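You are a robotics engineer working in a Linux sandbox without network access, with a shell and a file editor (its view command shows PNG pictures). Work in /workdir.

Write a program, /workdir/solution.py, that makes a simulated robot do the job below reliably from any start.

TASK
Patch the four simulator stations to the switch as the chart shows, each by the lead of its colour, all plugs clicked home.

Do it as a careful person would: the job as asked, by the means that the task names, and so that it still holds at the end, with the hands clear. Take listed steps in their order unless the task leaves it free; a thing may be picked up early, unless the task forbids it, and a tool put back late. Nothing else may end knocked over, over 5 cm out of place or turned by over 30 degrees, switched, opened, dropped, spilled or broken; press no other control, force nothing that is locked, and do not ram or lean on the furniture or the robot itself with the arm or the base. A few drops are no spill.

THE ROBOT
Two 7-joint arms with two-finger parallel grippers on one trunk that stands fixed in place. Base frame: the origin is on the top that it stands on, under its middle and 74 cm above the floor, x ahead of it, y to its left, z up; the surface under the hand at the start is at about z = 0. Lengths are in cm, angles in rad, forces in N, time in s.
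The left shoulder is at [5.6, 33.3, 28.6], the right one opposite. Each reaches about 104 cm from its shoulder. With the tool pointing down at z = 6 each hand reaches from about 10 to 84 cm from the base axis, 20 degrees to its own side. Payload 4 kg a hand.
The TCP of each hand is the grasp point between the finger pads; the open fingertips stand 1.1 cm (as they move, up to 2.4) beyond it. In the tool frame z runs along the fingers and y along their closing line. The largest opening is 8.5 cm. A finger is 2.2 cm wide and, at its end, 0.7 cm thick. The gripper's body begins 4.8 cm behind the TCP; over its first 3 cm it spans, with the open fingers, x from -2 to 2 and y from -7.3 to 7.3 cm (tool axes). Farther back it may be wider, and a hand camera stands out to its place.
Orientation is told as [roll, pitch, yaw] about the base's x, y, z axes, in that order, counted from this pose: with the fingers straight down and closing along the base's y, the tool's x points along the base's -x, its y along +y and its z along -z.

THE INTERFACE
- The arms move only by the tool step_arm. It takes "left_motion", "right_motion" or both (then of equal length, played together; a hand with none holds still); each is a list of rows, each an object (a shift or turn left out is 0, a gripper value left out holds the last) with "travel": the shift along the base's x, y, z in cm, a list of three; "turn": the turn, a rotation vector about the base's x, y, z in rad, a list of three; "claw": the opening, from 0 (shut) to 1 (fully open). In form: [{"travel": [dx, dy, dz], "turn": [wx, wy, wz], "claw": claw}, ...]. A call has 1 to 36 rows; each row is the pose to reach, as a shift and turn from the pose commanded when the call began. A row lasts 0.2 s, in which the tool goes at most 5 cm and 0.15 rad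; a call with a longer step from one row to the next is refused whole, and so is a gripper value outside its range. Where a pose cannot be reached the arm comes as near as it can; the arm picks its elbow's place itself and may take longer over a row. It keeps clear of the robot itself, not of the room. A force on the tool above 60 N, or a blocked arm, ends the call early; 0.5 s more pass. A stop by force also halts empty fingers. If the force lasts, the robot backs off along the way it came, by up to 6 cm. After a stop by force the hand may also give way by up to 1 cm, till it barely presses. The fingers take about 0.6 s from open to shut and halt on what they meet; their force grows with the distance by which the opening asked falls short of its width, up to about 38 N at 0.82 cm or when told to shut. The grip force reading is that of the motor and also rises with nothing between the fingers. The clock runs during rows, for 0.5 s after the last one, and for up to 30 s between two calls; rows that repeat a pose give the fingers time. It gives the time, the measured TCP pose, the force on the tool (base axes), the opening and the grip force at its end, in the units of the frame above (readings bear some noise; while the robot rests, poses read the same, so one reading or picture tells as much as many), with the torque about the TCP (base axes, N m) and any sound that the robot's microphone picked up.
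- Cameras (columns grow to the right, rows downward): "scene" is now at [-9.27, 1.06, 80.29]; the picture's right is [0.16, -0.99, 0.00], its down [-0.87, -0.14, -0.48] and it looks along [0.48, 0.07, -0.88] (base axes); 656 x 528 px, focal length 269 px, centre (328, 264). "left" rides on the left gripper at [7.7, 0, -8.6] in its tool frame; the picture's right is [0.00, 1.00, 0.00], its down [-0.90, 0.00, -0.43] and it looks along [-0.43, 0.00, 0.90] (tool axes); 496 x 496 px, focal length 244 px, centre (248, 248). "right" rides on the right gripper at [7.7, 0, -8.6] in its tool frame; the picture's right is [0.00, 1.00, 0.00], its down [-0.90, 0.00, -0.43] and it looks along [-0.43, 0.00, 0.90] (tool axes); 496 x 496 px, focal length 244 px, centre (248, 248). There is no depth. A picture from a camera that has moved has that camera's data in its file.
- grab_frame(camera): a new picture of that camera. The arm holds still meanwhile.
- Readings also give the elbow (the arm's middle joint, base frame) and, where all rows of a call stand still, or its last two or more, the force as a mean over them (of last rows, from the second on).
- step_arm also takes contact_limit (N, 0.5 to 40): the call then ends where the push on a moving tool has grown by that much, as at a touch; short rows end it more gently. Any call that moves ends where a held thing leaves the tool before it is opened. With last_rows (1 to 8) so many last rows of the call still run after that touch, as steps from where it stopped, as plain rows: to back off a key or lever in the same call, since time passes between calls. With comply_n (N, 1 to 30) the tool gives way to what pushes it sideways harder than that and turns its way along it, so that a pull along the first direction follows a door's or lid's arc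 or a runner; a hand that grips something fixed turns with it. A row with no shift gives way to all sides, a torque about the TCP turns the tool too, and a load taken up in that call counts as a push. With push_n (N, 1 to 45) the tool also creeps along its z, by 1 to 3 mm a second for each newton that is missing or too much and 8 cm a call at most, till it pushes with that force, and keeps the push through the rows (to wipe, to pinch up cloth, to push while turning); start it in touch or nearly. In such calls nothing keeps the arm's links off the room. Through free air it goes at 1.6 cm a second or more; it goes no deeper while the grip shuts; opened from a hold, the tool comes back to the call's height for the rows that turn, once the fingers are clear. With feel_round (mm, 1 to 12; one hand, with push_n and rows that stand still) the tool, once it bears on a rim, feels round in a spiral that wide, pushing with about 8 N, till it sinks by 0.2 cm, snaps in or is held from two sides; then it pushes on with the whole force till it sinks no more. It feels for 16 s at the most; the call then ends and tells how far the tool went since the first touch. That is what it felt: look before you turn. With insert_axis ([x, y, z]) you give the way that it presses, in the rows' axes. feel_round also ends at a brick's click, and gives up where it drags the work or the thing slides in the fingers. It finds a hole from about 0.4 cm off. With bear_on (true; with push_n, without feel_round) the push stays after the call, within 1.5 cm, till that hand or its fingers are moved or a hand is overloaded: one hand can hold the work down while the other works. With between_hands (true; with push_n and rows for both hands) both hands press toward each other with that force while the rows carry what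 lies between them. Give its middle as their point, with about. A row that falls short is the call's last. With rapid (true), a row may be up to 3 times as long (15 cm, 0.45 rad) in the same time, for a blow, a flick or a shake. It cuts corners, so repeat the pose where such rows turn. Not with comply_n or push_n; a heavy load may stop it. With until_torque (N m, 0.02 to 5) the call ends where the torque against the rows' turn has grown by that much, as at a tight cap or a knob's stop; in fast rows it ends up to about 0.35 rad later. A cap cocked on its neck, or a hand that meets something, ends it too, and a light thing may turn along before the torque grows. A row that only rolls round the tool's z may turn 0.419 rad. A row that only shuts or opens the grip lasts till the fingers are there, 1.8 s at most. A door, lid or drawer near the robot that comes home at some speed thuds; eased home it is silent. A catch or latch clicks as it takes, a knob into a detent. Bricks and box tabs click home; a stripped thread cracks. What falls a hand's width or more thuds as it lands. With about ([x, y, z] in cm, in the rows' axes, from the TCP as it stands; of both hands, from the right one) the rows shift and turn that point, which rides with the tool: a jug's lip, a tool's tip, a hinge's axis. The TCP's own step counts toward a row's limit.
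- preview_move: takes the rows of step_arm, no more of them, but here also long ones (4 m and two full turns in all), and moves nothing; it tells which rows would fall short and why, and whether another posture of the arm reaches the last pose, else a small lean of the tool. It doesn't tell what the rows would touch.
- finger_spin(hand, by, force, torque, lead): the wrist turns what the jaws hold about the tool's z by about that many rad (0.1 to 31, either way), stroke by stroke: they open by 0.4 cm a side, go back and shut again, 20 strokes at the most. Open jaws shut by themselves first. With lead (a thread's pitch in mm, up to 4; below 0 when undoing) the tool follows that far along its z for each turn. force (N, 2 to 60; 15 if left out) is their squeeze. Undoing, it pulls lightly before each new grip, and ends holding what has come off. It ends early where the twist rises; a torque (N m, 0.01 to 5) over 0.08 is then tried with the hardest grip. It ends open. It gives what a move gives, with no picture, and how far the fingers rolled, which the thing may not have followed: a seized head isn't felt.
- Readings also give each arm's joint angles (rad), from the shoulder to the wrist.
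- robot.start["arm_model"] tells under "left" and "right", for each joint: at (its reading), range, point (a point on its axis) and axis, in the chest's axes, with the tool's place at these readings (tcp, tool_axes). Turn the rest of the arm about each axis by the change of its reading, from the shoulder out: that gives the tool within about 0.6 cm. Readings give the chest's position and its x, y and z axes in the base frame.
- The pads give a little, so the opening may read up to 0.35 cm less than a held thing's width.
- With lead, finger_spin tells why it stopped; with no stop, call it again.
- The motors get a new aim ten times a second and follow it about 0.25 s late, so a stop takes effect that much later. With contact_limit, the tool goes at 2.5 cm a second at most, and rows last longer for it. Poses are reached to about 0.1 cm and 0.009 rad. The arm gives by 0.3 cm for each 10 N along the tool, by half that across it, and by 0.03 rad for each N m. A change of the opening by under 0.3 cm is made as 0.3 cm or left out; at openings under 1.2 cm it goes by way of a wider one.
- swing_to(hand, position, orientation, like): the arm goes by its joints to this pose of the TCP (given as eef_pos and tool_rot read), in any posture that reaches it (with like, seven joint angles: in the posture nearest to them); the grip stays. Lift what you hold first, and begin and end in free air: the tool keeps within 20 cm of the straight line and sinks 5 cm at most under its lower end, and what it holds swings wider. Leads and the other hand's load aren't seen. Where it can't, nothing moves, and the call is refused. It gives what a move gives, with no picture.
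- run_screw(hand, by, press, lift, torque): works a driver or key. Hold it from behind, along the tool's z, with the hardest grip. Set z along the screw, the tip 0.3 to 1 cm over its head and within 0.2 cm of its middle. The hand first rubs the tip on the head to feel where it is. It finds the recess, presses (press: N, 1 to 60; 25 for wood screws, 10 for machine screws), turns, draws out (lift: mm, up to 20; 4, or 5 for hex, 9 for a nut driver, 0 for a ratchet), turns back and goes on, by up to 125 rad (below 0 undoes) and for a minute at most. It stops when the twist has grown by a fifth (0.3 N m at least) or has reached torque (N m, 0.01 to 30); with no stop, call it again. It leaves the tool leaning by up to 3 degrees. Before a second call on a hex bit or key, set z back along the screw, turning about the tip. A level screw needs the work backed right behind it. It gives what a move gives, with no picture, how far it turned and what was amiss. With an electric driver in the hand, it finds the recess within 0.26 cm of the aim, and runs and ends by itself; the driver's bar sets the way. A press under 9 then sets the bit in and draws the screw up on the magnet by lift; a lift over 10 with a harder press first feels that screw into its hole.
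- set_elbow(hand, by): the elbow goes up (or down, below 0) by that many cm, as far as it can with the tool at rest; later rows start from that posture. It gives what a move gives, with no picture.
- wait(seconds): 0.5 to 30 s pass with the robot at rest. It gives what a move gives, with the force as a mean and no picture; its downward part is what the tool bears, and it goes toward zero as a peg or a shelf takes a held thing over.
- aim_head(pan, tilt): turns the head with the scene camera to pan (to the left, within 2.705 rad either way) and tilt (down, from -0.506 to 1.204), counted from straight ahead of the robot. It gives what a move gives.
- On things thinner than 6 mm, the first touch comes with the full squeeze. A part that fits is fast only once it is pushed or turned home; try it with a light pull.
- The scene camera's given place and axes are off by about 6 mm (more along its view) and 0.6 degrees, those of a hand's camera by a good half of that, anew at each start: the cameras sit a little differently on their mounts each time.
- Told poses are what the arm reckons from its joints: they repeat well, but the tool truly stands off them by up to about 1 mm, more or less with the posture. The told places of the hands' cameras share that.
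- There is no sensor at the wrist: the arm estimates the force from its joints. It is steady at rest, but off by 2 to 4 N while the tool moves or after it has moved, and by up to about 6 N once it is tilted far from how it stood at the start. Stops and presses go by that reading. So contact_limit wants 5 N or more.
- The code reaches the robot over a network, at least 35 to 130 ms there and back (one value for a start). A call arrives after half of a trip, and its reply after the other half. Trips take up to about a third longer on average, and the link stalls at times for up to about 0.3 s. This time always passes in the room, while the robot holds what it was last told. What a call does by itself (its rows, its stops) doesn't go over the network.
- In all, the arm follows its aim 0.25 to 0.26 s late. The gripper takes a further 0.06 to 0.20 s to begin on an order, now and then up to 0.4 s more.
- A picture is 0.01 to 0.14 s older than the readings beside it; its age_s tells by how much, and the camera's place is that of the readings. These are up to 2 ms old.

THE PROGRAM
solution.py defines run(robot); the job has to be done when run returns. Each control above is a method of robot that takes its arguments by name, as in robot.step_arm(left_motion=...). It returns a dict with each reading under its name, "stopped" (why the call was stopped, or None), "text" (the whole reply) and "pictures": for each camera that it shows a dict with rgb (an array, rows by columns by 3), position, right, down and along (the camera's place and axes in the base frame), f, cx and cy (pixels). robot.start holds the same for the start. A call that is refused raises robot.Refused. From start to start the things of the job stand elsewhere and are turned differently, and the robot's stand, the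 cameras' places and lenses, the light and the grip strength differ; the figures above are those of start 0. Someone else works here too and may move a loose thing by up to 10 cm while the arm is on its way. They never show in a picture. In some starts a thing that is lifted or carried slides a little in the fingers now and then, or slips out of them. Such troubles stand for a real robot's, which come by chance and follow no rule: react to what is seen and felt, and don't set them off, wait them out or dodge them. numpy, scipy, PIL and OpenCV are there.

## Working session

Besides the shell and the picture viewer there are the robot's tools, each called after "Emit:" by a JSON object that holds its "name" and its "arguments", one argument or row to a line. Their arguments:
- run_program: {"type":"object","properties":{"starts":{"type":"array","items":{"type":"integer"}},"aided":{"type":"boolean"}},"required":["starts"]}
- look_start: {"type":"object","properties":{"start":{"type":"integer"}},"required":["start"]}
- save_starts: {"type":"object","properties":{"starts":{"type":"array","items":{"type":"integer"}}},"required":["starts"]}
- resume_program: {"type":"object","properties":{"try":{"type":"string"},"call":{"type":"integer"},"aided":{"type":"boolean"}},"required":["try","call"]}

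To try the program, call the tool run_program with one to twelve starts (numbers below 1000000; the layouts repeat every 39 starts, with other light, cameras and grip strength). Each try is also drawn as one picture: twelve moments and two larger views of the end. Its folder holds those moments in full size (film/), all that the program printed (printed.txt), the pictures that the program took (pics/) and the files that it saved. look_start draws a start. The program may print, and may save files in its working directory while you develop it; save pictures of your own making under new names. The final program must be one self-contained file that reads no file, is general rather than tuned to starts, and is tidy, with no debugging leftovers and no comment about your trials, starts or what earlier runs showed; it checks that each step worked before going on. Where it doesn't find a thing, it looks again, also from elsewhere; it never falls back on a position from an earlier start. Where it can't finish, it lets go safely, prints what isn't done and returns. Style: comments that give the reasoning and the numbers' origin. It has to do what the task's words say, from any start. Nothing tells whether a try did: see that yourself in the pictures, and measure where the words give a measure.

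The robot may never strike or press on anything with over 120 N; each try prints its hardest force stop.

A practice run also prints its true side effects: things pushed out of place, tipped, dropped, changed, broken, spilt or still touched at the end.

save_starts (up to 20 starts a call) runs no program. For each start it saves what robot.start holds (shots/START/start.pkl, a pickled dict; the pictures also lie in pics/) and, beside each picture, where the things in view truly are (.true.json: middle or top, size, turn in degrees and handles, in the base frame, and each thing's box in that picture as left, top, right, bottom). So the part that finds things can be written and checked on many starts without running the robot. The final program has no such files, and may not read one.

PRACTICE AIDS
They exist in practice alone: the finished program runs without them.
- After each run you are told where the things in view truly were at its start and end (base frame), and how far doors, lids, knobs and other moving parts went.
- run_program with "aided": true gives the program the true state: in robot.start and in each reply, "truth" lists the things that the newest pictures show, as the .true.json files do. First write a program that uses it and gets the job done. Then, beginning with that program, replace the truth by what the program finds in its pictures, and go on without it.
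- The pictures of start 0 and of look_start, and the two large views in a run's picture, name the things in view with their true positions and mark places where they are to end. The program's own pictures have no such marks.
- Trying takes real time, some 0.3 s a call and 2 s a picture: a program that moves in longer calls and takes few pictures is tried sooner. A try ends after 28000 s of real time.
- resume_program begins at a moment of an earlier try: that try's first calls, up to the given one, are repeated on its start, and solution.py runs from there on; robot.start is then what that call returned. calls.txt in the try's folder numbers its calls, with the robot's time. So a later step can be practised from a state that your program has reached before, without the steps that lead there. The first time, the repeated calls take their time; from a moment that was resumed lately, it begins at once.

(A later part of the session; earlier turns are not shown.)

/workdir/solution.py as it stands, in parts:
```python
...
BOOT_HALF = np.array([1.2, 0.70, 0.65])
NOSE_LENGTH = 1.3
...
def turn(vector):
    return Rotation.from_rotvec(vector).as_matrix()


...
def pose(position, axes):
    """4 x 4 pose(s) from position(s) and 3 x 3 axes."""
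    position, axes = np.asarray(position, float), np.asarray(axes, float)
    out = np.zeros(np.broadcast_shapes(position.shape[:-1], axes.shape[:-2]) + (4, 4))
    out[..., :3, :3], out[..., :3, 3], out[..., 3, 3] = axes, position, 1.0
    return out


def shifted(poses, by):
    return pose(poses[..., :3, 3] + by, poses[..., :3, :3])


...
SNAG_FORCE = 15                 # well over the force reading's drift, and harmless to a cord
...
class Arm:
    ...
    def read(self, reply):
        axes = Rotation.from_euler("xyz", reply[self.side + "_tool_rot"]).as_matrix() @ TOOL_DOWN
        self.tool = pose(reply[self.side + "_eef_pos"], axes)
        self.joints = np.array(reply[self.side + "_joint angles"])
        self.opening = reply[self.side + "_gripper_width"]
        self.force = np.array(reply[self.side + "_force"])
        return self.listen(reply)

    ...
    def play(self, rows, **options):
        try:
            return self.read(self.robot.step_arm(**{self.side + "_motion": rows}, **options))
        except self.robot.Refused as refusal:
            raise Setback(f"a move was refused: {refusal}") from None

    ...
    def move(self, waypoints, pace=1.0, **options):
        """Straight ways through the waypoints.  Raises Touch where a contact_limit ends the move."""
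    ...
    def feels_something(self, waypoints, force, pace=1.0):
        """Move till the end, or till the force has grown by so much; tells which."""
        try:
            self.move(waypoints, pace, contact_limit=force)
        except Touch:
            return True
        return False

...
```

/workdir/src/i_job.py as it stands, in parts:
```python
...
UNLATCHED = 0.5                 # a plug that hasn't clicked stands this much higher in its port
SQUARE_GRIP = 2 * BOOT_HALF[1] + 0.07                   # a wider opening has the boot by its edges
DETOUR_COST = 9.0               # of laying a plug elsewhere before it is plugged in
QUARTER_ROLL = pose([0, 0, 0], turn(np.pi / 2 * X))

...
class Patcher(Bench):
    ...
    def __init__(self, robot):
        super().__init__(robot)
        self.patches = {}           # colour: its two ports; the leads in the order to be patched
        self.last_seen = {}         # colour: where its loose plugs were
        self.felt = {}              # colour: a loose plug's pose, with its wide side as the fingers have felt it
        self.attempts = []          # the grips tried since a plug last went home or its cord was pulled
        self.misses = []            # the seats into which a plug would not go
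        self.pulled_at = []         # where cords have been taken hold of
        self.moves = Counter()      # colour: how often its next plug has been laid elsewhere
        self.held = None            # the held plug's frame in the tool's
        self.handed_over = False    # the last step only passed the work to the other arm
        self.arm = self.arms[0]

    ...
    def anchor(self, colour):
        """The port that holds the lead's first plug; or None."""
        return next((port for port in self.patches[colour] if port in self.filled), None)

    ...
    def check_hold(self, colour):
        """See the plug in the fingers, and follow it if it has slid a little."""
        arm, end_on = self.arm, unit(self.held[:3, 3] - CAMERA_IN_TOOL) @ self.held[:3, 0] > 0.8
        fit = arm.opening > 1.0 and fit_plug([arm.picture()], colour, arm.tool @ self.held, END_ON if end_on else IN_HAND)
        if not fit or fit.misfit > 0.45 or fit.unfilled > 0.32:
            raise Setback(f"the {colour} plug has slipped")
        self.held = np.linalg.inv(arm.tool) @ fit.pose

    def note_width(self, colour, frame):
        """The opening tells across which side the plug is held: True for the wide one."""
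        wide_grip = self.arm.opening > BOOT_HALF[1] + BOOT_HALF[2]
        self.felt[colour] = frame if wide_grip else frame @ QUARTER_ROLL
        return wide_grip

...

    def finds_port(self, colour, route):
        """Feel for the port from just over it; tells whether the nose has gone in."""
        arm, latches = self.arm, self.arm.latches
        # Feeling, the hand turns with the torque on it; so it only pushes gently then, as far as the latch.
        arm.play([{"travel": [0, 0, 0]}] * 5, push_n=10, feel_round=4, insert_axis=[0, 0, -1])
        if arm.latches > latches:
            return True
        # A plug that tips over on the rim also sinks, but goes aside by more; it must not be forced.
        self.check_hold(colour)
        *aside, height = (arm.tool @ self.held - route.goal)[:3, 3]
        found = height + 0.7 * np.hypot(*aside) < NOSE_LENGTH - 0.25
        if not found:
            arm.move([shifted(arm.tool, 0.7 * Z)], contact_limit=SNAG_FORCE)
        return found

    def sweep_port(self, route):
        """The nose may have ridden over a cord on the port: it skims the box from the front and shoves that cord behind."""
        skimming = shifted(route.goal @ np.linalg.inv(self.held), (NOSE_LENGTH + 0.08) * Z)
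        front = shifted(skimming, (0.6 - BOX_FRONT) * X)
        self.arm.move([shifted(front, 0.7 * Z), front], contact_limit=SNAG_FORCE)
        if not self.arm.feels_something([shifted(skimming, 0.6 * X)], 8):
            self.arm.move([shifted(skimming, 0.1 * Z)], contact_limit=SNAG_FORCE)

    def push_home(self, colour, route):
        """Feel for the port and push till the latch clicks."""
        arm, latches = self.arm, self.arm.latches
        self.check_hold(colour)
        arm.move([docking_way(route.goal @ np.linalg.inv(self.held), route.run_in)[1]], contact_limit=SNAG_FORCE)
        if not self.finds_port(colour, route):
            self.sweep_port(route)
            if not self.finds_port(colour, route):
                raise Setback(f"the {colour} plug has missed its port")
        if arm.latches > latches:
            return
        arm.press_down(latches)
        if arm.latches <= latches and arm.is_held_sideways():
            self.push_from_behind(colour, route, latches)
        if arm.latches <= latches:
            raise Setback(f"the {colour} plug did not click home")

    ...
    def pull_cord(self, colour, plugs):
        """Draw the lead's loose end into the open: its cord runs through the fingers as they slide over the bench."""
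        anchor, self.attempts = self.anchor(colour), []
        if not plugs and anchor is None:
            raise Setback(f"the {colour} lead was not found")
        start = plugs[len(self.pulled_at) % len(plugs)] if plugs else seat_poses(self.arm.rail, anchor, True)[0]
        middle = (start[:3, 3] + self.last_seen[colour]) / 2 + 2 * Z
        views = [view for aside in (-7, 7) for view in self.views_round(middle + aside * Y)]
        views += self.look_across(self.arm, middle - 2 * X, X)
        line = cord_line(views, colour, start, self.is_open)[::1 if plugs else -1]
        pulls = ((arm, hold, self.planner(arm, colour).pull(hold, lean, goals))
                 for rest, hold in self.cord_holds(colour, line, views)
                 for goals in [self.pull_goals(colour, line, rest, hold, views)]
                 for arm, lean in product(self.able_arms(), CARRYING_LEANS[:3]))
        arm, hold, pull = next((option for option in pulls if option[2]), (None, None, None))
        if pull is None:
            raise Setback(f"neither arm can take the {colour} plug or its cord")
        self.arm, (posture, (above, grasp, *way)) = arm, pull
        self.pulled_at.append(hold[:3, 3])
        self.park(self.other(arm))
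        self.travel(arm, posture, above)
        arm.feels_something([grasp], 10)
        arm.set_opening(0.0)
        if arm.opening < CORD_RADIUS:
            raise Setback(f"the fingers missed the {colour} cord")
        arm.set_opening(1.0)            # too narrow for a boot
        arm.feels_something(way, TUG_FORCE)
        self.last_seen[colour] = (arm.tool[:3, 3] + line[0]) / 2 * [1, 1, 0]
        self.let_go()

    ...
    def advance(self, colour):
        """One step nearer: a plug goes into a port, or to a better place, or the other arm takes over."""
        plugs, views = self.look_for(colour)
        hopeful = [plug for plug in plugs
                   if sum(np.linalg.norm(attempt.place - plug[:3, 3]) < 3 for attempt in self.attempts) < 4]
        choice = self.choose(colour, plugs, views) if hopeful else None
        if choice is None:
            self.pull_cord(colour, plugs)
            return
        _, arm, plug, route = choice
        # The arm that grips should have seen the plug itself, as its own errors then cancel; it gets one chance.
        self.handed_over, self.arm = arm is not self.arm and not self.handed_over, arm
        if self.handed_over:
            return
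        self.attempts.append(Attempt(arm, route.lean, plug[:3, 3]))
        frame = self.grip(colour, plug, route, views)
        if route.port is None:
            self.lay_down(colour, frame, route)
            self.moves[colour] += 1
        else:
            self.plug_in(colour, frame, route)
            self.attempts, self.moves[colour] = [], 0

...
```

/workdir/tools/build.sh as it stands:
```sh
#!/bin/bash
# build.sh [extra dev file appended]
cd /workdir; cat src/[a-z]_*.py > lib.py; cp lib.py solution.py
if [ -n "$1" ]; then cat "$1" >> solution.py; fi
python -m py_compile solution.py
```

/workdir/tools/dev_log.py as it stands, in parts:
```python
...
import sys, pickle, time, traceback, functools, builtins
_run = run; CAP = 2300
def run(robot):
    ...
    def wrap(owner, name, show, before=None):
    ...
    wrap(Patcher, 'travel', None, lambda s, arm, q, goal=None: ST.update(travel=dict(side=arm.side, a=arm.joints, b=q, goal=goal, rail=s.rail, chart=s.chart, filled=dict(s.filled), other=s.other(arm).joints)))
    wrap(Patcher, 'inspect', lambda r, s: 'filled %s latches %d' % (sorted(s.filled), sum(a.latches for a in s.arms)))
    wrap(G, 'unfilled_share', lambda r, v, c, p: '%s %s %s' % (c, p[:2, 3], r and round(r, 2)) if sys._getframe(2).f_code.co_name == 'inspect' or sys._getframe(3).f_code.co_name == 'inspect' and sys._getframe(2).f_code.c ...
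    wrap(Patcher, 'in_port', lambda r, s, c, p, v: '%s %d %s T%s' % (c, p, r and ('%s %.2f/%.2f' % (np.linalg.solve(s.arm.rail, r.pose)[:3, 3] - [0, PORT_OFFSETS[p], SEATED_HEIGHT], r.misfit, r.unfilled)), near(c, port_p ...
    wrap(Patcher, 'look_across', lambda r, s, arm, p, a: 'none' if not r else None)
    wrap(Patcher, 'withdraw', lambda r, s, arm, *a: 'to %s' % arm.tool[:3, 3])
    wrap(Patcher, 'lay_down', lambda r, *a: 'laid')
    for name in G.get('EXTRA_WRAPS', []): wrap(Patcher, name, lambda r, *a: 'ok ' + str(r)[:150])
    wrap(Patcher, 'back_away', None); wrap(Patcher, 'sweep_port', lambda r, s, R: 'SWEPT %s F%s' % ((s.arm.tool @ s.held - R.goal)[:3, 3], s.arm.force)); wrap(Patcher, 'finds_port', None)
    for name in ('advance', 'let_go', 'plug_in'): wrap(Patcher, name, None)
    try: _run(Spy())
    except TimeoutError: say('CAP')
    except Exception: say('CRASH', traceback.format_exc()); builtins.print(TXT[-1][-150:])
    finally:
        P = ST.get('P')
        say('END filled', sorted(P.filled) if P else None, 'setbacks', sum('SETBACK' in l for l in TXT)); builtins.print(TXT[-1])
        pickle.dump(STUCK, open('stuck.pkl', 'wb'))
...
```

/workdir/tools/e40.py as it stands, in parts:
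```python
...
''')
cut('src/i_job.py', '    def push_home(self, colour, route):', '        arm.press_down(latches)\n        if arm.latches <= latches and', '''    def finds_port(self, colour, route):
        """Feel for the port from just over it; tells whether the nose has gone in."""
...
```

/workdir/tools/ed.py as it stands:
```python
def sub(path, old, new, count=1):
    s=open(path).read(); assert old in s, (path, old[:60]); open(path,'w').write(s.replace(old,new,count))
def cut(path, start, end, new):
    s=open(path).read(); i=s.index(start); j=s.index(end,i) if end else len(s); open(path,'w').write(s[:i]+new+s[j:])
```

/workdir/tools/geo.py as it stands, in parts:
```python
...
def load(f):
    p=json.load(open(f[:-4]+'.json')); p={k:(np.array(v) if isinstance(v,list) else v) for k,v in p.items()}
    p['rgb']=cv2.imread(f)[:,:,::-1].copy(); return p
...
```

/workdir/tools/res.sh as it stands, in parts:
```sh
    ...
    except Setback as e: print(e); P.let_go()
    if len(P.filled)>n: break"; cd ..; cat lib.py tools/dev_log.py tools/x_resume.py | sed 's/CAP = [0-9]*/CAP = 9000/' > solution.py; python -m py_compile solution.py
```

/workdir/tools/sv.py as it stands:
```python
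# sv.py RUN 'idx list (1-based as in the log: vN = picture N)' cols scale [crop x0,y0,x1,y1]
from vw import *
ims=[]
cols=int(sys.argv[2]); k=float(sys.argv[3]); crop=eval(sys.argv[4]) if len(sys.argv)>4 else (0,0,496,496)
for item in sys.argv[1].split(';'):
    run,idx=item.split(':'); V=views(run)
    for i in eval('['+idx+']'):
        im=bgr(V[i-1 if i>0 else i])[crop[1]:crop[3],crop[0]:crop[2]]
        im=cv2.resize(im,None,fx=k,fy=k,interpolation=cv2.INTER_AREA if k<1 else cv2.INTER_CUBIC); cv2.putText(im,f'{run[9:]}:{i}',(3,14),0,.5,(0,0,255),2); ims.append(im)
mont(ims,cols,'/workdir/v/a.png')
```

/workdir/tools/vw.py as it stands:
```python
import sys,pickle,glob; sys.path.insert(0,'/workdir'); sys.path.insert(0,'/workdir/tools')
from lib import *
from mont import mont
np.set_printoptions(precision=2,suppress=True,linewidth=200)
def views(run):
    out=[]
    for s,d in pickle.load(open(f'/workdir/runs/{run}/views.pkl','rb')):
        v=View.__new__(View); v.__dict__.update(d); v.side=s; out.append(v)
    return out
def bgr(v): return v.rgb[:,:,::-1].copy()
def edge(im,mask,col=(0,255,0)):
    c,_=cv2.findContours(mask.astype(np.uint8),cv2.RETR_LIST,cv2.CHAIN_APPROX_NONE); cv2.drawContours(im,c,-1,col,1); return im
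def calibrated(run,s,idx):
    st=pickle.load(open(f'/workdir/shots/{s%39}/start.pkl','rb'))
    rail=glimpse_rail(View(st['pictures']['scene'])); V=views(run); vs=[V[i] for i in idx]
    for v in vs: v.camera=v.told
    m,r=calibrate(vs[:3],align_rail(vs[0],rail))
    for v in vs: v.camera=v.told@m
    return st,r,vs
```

```bash
cd /workdir; cat src/g_plug.py
```

```text
# ---------------------------------------------------------------- seeing the plugs

def _ring(x, radius):
    return [(x, radius * np.cos(a), radius * np.sin(a)) for a in np.arange(8) * np.pi / 4]


_CORNERS = np.array(list(product((-1, 1), repeat=3)))
# Convex parts of a plug, as points in its frame; the boot's edges are rounded by 2 mm.
BOOT = np.vstack([_CORNERS * (BOOT_HALF - 0.17 * (1 - keep)) for keep in np.eye(3)])
RELIEF = np.array(_ring(-BOOT_HALF[0], 0.52) + _ring(-BOOT_HALF[0] - RELIEF_LENGTH, 0.27))
STUB = np.array(_ring(-BOOT_HALF[0], CORD_RADIUS) + _ring(-BOOT_HALF[0] - 2.0, CORD_RADIUS))
NOSE = _CORNERS * [NOSE_LENGTH / 2, 0.65, 0.4] + (BOOT_HALF[0] + NOSE_LENGTH / 2) * X
COLOURED = 0.12                 # a lead's strength is 0.3 to 0.9, the bench's under 0.05
FREE = np.array([2.0, 2.0, 2.0, 1.0, 1.0, 1.0])         # how far a fit may stray from its guess

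Sighting = namedtuple("Sighting", "pose misfit unfilled")


def _inside(view, points, pixels):
    """How far each pixel lies inside the outline of a convex part, in pixels."""
    outline = view.project(points)
    outline = outline[cv2.convexHull(outline.astype(np.float32), returnPoints=False)[:, 0]]
    edges = np.roll(outline, -1, 0) - outline
    normals = unit(np.c_[-edges[:, 1], edges[:, 0]] + 1e-9)
    return (pixels @ normals.T - (outline * normals).sum(1)).min(1)


def _covered(view, plug, pixels):
    """How far each pixel would have the plug's colour; seen from the front, the nose hides some of it."""
    depth = np.max([_inside(view, placed(plug, part), pixels) for part in (BOOT, RELIEF, STUB)], 0)
    if (view.camera[:3, 3] - plug[:3, 3]) @ plug[:3, 0] > BOOT_HALF[0]:
        depth = np.minimum(depth, -_inside(view, placed(plug, NOSE), pixels))
    return 0.5 + 0.5 * np.tanh(depth / max(1.0, view.scale_at(plug[:3, 3]) / 12))


def _evidence(view, colour, plug):
    """Pixels round the plug, how far each has its colour, and their weights; None if it is mostly hidden."""
    scale = view.scale_at(plug[:3, 3])
    stride = int(scale / 12) + 1
    outline = view.project(placed(plug, np.vstack([BOOT, RELIEF])))
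    low, high = np.int_(outline.min(0) - 0.9 * scale), np.int_(outline.max(0) + 0.9 * scale)
    size = np.array(view.rgb.shape[1::-1])
    if (low < -0.9 * scale).any() or (high > size + 0.9 * scale).any():
        return None
    low, high = np.maximum(low, 0), np.minimum(high, size)
    pixels = np.mgrid[low[0]:high[0]:stride, low[1]:high[1]:stride].reshape(2, -1).T
    at = pixels[:, 1], pixels[:, 0]
    strength = view.colours[colour][at]
    own = strength > COLOURED
    others = np.any([image[at] > COLOURED for name, image in view.colours.items() if name != colour], 0)
    known = (view.unhidden[at] > 0) & ~others
    if known[_covered(view, plug, pixels) > 0.5].mean() < 0.5:
        return None
    full = 0.85 * np.percentile(strength[own], 60) if own.any() else 1.0
    return pixels, np.minimum(strength / full, 1), (known | own) * stride / 12


def _shares(plug, view, pixels, filled, weights):
    """The shares of the boot's outline that are unfilled or spill over, and that are unfilled."""
    covered = _covered(view, plug, pixels)
    near = _inside(view, placed(plug, BOOT), pixels) > -0.35 * view.scale_at(plug[:3, 3])
    errors = np.array([np.abs(covered - filled), np.maximum(covered - filled, 0)])
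    return errors @ (weights * near) / (covered @ (weights * near) + 1e-6)


def fit_plug(views, colour, guess, leeway=FREE, rounds=2):
    """The pose whose outline best fills the colour in the views; None if no view shows the place.

    The misfit is the worst view's share of the outline that is unfilled or spills over.
    A cord behind the plug also spills over, so the unfilled share is given by itself, too.
    """
    plug = guess

    def misfit(change):
        moved = nudged(guess, change)
        errors = [weights * (_covered(view, moved, pixels) - filled) for view, pixels, filled, weights in seen]
        return np.r_[np.concatenate(errors), 0.15 * change / leeway]

    change = np.zeros(6)
    for _ in range(rounds):
        seen = [(view, *found) for view in views for found in [_evidence(view, colour, plug)] if found]
        if not seen:
            return None
        change = least_squares(misfit, change + 1e-3, x_scale=0.2, max_nfev=14, ftol=1e-3).x
        plug = nudged(guess, change)
    return Sighting(plug, *np.max([_shares(plug, *evidence) for evidence in seen], 0))


def unfilled_share(view, colour, plug):
    """How much of a plug's outline lacks its colour in a view; None if the view doesn't show the place."""
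    found = _evidence(view, colour, plug)
    return found and _shares(plug, view, *found)[1]


def showing(views, colour, plug):
    """The views that show a plug at this pose."""
    return [view for view in views for share in [unfilled_share(view, colour, plug)] if share is not None and share < 0.3]


def _thick_places(views, colour, is_open):
    """Points where all views that can see them show the colour as thick as a boot, the likeliest first."""
    radii = [ndimage.distance_transform_edt(view.colours[colour] > COLOURED).astype(np.float32) for view in views]
    places = []
    for view, radius in zip(views, radii):
        smooth = ndimage.gaussian_filter(radius, 1.5)
        rows, columns = np.nonzero((smooth == ndimage.maximum_filter(smooth, 9)) & (radius > 2.9))
        for pixel in zip(columns, rows):
            points = view.at_height(np.array(pixel), np.arange(0.3, min(view.camera[2, 3] - 8, 24), 0.15)[:, None])
            votes, voters = 0, 0
            for other, other_radius in zip(views, radii):
                depth = (points - other.camera[:3, 3]) @ other.camera[:3, 2]
                cm = other.sample(points[None], other_radius)[0] * depth / other.focal
                sees = (other.sample(points[None], other.unhidden)[0] > 0) & is_open(points, other.camera[:3, 3])
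                votes = votes + sees * np.where((cm > 0.42) & (cm < 1.15), np.minimum(cm, 0.75), -1.0)
                voters = voters + sees
            votes = np.where(voters > 1, votes, 0)
            if len(points) and votes.max() > 1.0:
                places.append((votes.max(), points[votes > votes.max() - 0.03].mean(0)))
    kept = []
    for _, place in sorted(places, key=lambda item: -item[0]):
        if all(np.linalg.norm(place - other) > 1.2 for other in kept):
            kept.append(place)
    return kept


def _likely_noses(views, colour, place):
    """The nose's two likeliest directions: colour goes on behind the boot, and ends before it."""
    k = np.arange(300) + 0.5
    rise = 1 - k / 150
    noses = np.c_[np.sqrt(1 - rise ** 2)[:, None] * np.c_[np.cos(2.39996 * k), np.sin(2.39996 * k)], rise]
    along, signs = np.array([(-2.6, 1), (-2.1, 1), (-1.6, 1), (0.9, 1), (1.9, -1), (2.4, -1)]).T
    points = place + noses[:, None] * along[:, None]
    scores = sum(np.minimum(view.sample(points, cv2.GaussianBlur(view.colours[colour], (0, 0), 1)), 0.3) @ signs
                 for view in views)
    best = noses[scores.argmax()]
    return best, noses[np.where(noses @ best < 0.7, scores, -np.inf).argmax()]


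def find_plugs(views, colour, is_open):
    """The plugs of a colour that two or more views agree on, the surest first.

    is_open(points, eye) tells where a plug could be and be seen from the eye.
    """
    found = []
    for place in _thick_places(views, colour, is_open)[:6]:
        clear = [view for view in views if is_open(place[None], view.camera[:3, 3])[0]]
        guesses = [plug_pose(place, nose, unit(Z + 1e-3 * X - nose[2] * nose)) for nose in _likely_noses(clear, colour, place)]
        guesses = [pose(place, Rotation.from_matrix(guess[:3, :3]).as_matrix()) for guess in guesses]
        fits = [fit for guess in guesses for fit in [fit_plug(clear, colour, guess, rounds=1)] if fit]
        if fits:
            best = min(fits, key=lambda fit: fit.misfit).pose
            fits = [fit_plug(clear, colour, best @ pose([0, 0, 0], turn(roll * X))) for roll in (0, np.pi / 4)]
            found += sorted(filter(None, fits), key=lambda fit: fit.misfit)[:1]
    kept = []
    for fit in sorted(found, key=lambda fit: fit.misfit):
        place = fit.pose[:3, 3]
        touching = fit.misfit < 0.42 and fit.unfilled < 0.13 and place[2] < 1.5     # twins spill over each other's outlines
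        if ((fit.misfit < 0.3 or touching) and sum(is_open(place[None], view.camera[:3, 3])[0] for view in views) > 1
                and all(np.linalg.norm(place - other.pose[:3, 3]) > 1.1 for other in kept)):
            kept.append(fit)
    return kept


def lying_on(views, grid):
    """{(upper, lower): votes} for leads that cross on a fine grid of the bench; the lower one is seen cut in two."""
    votes = Counter()
    for view in views:
        pieces, near = {}, {}
        for colour, strength in view.colours.items():
            labels = ndimage.label(view.sample(grid, strength) > COLOURED, np.ones((3, 3)))[0]
            pieces[colour] = labels * (np.bincount(labels.ravel())[labels] > 40)        # specks are mixed colours
            near[colour] = ndimage.maximum_filter(pieces[colour] > 0, 13)
        for pair in combinations(pieces, 2):
            crossings, count = ndimage.label(near[pair[0]] & near[pair[1]])
            for crossing in range(1, count + 1):
                first, second = (len(set(pieces[colour][crossings == crossing]) - {0}) for colour in pair)
                if min(first, second) > 0 and first != second:
                    votes[pair if first < second else pair[::-1]] += 1
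    return votes


def other_leads_at(views, colour, points):
    """For a grid of points on the bench: does a lead of another colour lie there, and does any view tell?

    A cord on the bench shows at the same place in all views; one in the air doesn't.
    """
    bare, seen = False, False
    for view in views:
        others = np.max([image for name, image in view.colours.items() if name != colour], 0) > COLOURED
        sees = view.sample(points, view.unhidden) > 0
        bare |= sees & (view.sample(points, cv2.dilate(np.uint8(others), np.ones((7, 7)))) == 0)
        seen |= sees
    return seen & ~bare, seen


def cord_line(views, colour, plug, is_open):
    """Points 1 cm apart along a plug's cord, as far as the views show it.

    Many lines grow from the plug at once; those that keep nearest to the colour and bend least go on.
    """
    maps = []
    for view in views:
        own = view.colours[colour] > COLOURED
        covered = (np.max(list(view.colours.values()), 0) > COLOURED) & ~own
        distances = ndimage.distance_transform_edt(~own) - ndimage.distance_transform_edt(own)
        maps.append((view, np.float32(distances), np.uint8(view.unhidden & ~covered)))
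    rng = np.random.default_rng(0)
    lines = placed(plug, [(x - BOOT_HALF[0] - RELIEF_LENGTH, 0, 0) for x in (1, 0)])[None]
    costs, gaps = np.zeros(1), np.zeros(1)
    while lines.shape[1] < CORD_LENGTH - 2 and gaps[0] < 5:
        parents = rng.integers(len(lines), size=2500)
        last = lines[parents, -1] - lines[parents, -2]
        steps = unit(last + 0.3 * rng.normal(size=last.shape))
        points = np.maximum(lines[parents, -1] + steps, [-np.inf, -np.inf, CORD_RADIUS])
        misses = np.full((len(views), len(points)), 0.3)        # in cm; so much where a view can't tell
        for miss, (view, distances, known) in zip(misses, maps):
            sees = (view.sample(points[None], known)[0] > 0) & is_open(points, view.camera[:3, 3])
            off = view.sample(points[None], distances)[0] / view.scale_at(points.mean(0)) + CORD_RADIUS
            miss[sees] = np.clip(off[sees], 0, 0.7)
        totals = costs[parents] + misses.mean(0) + 0.15 * ((steps - last) ** 2).sum(1)
        order = np.argsort(totals)
        best = order[np.sort(np.unique(np.round(points[order] / 0.3), axis=0, return_index=True)[1])[:80]]
        shown = (misses < 0.28).sum(0) > 1 + 2 * (misses > 0.6).sum(0)
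        lines = np.concatenate([lines[parents[best]], points[best, None]], 1)
        costs, gaps = totals[best], np.where(shown, 0, gaps[parents] + 1)[best]
    return lines[0, 1:lines.shape[1] - int(gaps[0])]
```

```bash
cd /workdir; awk '$1>440 && $1<952' runs/040_start53/log.txt | grep -E "onward|step_arm|look_for|SETBACK" | sed -E 's/the force on the tool changed.*got//' | cut -c1-230; cd tools; python - <<'EOF'
import pickle
for run,idx in (('040_start75',(58,116,134)),('035_start11',(63,)),('037_start23',(66,))):
    V=pickle.load(open(f'/workdir/runs/{run}/views.pkl','rb'))
    print(run,[(V[i-1][1]['opening'],V[i][1]['opening'],V[i-1][1]['note'][0]) for i in idx])
EOF
python sv.py '040_start53:63,69,79,91,94,95' 3 1.0
```

```text
 448.5 #215 v55 look_for yellow right ['[30.06  5.55  0.69] nose[-0.49  0.87 -0.  ] roll-0'] T[(array([29.6,  6.1,  0.7]), 54, 90, 1.4)] (1.4s)
 477.2 #225 v57 SETBACK in onward_route : as it is held, the yellow plug can't reach a port  mis 0.14/0.06
 497.0 #235 v60 look_for yellow right ['[30.02  5.53  0.85] nose[-0.49  0.87 -0.07] roll85'] T[(array([29.6,  6.1,  0.7]), 54, 90, 1.4)] (1.1s)
 526.6 #245 v63 look_for yellow left ['[29.99  5.6   0.69] nose[-0.5   0.86 -0.  ] roll90'] T[(array([29.6,  6.1,  0.7]), 54, 90, 1.4)] (1.4s)
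 553.1 #254 v65 onward_route port 0 seat[-0.  1.] run 4.0 way[-0.55 -0.7  14.52] (0.1s)
 562.5 #257 v66     step_arm {'contact_limit': 15} stopped in row 5 (left hand):  [] ['F[ 1.6 -7.2 -6.5] at[30.77  4.37 21.57] w1.29']
 562.5 #257 v66 SETBACK in plug_in : the left arm was stopped in row 5 (left hand):   mis 0.10/0.06
 596.7 #271 v69 look_for yellow left ['[30.11  5.72  0.95] nose[-0.53  0.84 -0.12] roll90'] T[(array([29.8,  6.3,  0.8]), 75, 83, 1.9)] (0.8s)
 621.7 #280 v71 SETBACK in onward_route : as it is held, the yellow plug can't reach a port  mis 0.17/0.02
 652.1 #291 v74 look_for yellow left ['[30.18  5.76  1.03] nose[-0.54  0.83 -0.13] roll0'] T[(array([29.8,  6.3,  0.9]), 67, 82, 2.0)] (1.5s)
 685.9 #302 v76     step_arm {'contact_limit': 8} stopped in row 5 (left hand):  [] ['F[-2.  -0.2  2.9] at[30.39 11.42  3.13] w1.33']
 707.8 #313 v79 look_for yellow left ['[30.22 11.78  0.91] nose[-0.4   0.91 -0.11] roll90'] T[(array([30. , 12.4,  0.8]), 114, 82, 1.8)] (1.4s)
 733.5 #323 v81 onward_route port 0 seat[-0.  1.] run 4.0 way[-0.42  0.   22.85] (0.1s)
 740.6 #326 v82     step_arm {'contact_limit': 15} stopped in row 3 (left hand):  [] ['F[ 1.2 -8.4 -4. ] at[30.94 10.09 16.58] w1.29']
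 740.6 #326 v82 SETBACK in plug_in : the left arm was stopped in row 3 (left hand):   mis 0.07/0.05
 777.2 #340 v85 look_for yellow left ['[30.23 11.79  0.98] nose[-0.41  0.9  -0.14] roll90'] T[(array([30. , 12.4,  0.9]), 114, 81, 1.9), (array([41.7,  3. ,  7. ]), 90, 8, 9.0)] (1.1s)
 805.0 #350 v87 onward_route port 0 seat[-0.  1.] run 4.0 way[-0.42  0.   22.88] (0.1s)
 812.1 #353 v88     step_arm {'contact_limit': 15} stopped in row 3 (left hand):  [] ['F[ 1.4 -9.4 -4.3] at[30.99  9.9  16.52] w1.29']
 812.1 #353 v88 SETBACK in plug_in : the left arm was stopped in row 3 (left hand):   mis 0.07/0.04
 850.6 #365 v91 look_for yellow left ['[30.14 11.8   1.17] nose[-0.38  0.91 -0.17] roll90'] T[(array([29.9, 12.4,  0.9]), 114, 80, 1.9), (array([41.6,  2.9,  7.4]), 90, 12, 9.4)] (1.3s)
 871.1 #375 v93 onward_route port 0 seat[-0.  1.] run 4.0 way[-0.43 -0.7   0.  ] (0.1s)
 884.8 #378 v94     step_arm {'contact_limit': 15} None ['heard: pop'] ['F[-1.9 -0.5 -0.7] at[37.49 31.84 10.43] w1.33']
 890.7 #381 v95     step_arm {'push_n': 10, 'feel_round': 4, 'insert_axis': [0, 0, -1]} stopped in row 5 (left hand): it sank and bears again, or is held from two sides; the commanded pose is now the measured one ['the left tool w
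 898.4 #390 v96     step_arm {} None ['heard: snap'] ['F[-1.8  1.  26.1] at[41.64 31.98  8.53] w1.33']
040_start75 [(1.36, 1.32, 'held'), (1.36, 1.36, 'held'), (1.32, 1.32, 'held')]
035_start11 [(1.33, 1.33, 'held')]
037_start23 [(1.36, 1.33, 'held')]
```

View /workdir/v/a.png

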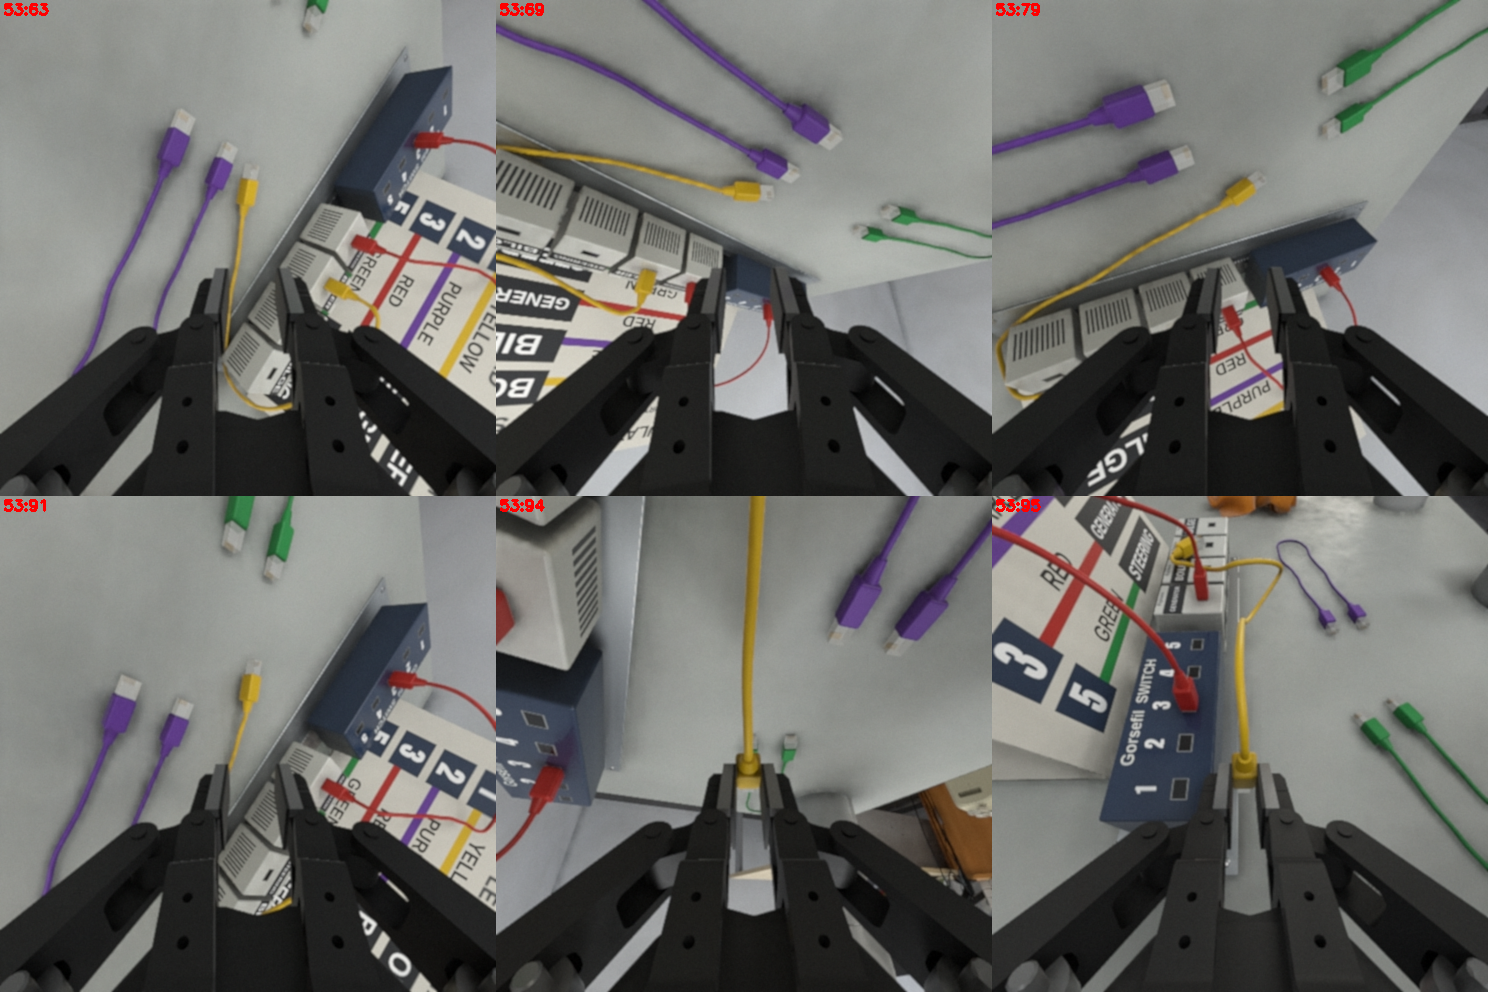

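```bash
cd /workdir; python - <<'EOF'
import re,glob
from collections import Counter
T=Counter()
for f in sorted(glob.glob('/workdir/runs/0[234][0-9]*/log.txt')):
    if int(f.split('/')[3][:3])<24: continue
    w=None
    for l in open(f):
        if ' grip w' in l: w=float(l.split()[5])
        m=re.search(r"(feel_round|'contact_limit': 8).* w(\d\.\d\d)'\]",l)
        if m and w and (1.335<w<1.385 or w>1.46): T[w,float(m[2])]+=1; w=None
print(sorted(T.items()))
EOF
cat > tools/e41.py <<'EOF'
from ed import *
sub('src/i_job.py', '''SQUARE_GRIP = 2 * BOOT_HALF[1] + 0.07                   # a wider opening has the boot by its edges
''', '''SQUARE_GRIP = 2 * BOOT_HALF[1] + 0.07                   # a wider opening has the boot by its edges
WIDE_GRIP = 2 * BOOT_HALF[1] - 0.025                    # a boot that sits a little askew reads wider, never narrower
''')
sub('src/i_job.py', 'self.arm.opening > BOOT_HALF[1] + BOOT_HALF[2]', 'self.arm.opening > WIDE_GRIP')
cut('src/i_job.py', '    def finds_port(self, colour, route):', '    def sweep_port', '''    def off_seat(self, colour, route):
        """The held plug's offset from its seat, as the camera shows it."""
        self.check_hold(colour)
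        return (self.arm.tool @ self.held - route.goal)[:3, 3]

    def finds_port(self, colour, route):
        """Feel for the port from just over it; tells whether the nose has gone in."""
        arm, latches = self.arm, self.arm.latches
        # Feeling, the hand turns with the torque on it; so it only pushes gently then, as far as the latch.
        arm.play([{"travel": [0, 0, 0]}] * 5, push_n=10, feel_round=4, insert_axis=[0, 0, -1])
        if arm.latches > latches:
            return True
        # A plug that tips over on the rim also sinks, but goes aside by more; it must not be forced.
        offset = self.off_seat(colour, route)
        found = offset[2] + 0.7 * np.hypot(*offset[:2]) < NOSE_LENGTH - 0.25
        if not found and offset[2] < NOSE_LENGTH - 0.1:
            # With its nose caught in the port's mouth, the plug pivots between the fingers as the
            # hand gives way.  The hand stands it upright again by going back over the port.
            top = route.goal[:3, 2]
            arm.feels_something([shifted(arm.tool, -(offset @ top) * top)], 8, pace=0.05)
            arm.feels_something([shifted(arm.tool, (UNLATCHED - 0.2 - offset[2]) * Z)], 8, pace=0.05)
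            found = arm.latches > latches or self.off_seat(colour, route)[2] < UNLATCHED + 0.25
        if not found:
            arm.move([shifted(arm.tool, (NOSE_LENGTH + 0.7 - min(offset[2], NOSE_LENGTH)) * Z)], contact_limit=SNAG_FORCE)
        return found

''')
sub('src/i_job.py', "anchor, self.attempts = self.anchor(colour), []", "anchor, self.attempts = self.anchor(colour), self.attempts[1 - PATIENCE:]")
sub('src/i_job.py', "for attempt in self.attempts) < 4]", "for attempt in self.attempts) < PATIENCE]")
sub('src/i_job.py', "QUARTER_ROLL = ", "PATIENCE = 4                    # after so many grips in vain on a plug, each further one follows a pull at its cord\nQUARTER_ROLL = ")
sub('src/i_job.py', "# the grips tried since a plug last went home or its cord was pulled", "# the latest grips since a plug last went home")
sub('tools/dev_log.py', "wrap(Patcher, 'finds_port', None)", "wrap(Patcher, 'finds_port', lambda r, *a: str(r)); wrap(Patcher, 'off_seat', lambda r, s, *a: '%s F%s' % (r, s.arm.force))")
EOF
PYTHONPATH=tools python tools/e41.py; tools/build.sh tools/dev_log.py; sed -i 's/CAP = 2300/CAP = 290/' solution.py
python - <<'EOF'
s=open('/workdir/solution.py').read()
old="        if not self.finds_port(colour, route):\n            self.sweep_port(route)"
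assert old in s
s=s.replace(old,"""        tip = route.goal @ pose([2.5 - NOSE_LENGTH - 0.35, 0, 0], np.eye(3))
        arm.move([tip @ pose([0, 0, 0], turn(0.13 * Y)) @ np.linalg.inv(tip) @ arm.tool])
"""+old)
open('/workdir/solution.py','w').write(s)
EOF
```

```text
[((1.35, 0.24), 1), ((1.35, 1.32), 1), ((1.36, 1.27), 1), ((1.36, 1.32), 2), ((1.36, 1.33), 1), ((1.37, 1.32), 1), ((1.37, 1.33), 1), ((1.47, 1.47), 1), ((1.48, 1.32), 1), ((1.48, 1.4), 1), ((1.48, 1.44), 1), ((1.48, 1.48), 2), ((1.51, 1.39), 1), ((1.51, 1.44), 1), ((1.51, 1.48), 1), ((1.51, 1.49), 1), ((1.51, 1.51), 1), ((1.52, 1.4), 1), ((1.52, 1.41), 2), ((1.52, 1.48), 2), ((1.55, 1.4), 1), ((1.56, 1.39), 1), ((1.56, 1.52), 1), ((1.57, 1.39), 1), ((1.57, 1.41), 1), ((1.6, 1.4), 1), ((1.6, 1.48), 1), ((1.6, 1.52), 1), ((1.6, 1.56), 1), ((1.64, 1.44), 1), ((1.64, 1.48), 2), ((1.68, 1.48), 1)]
```

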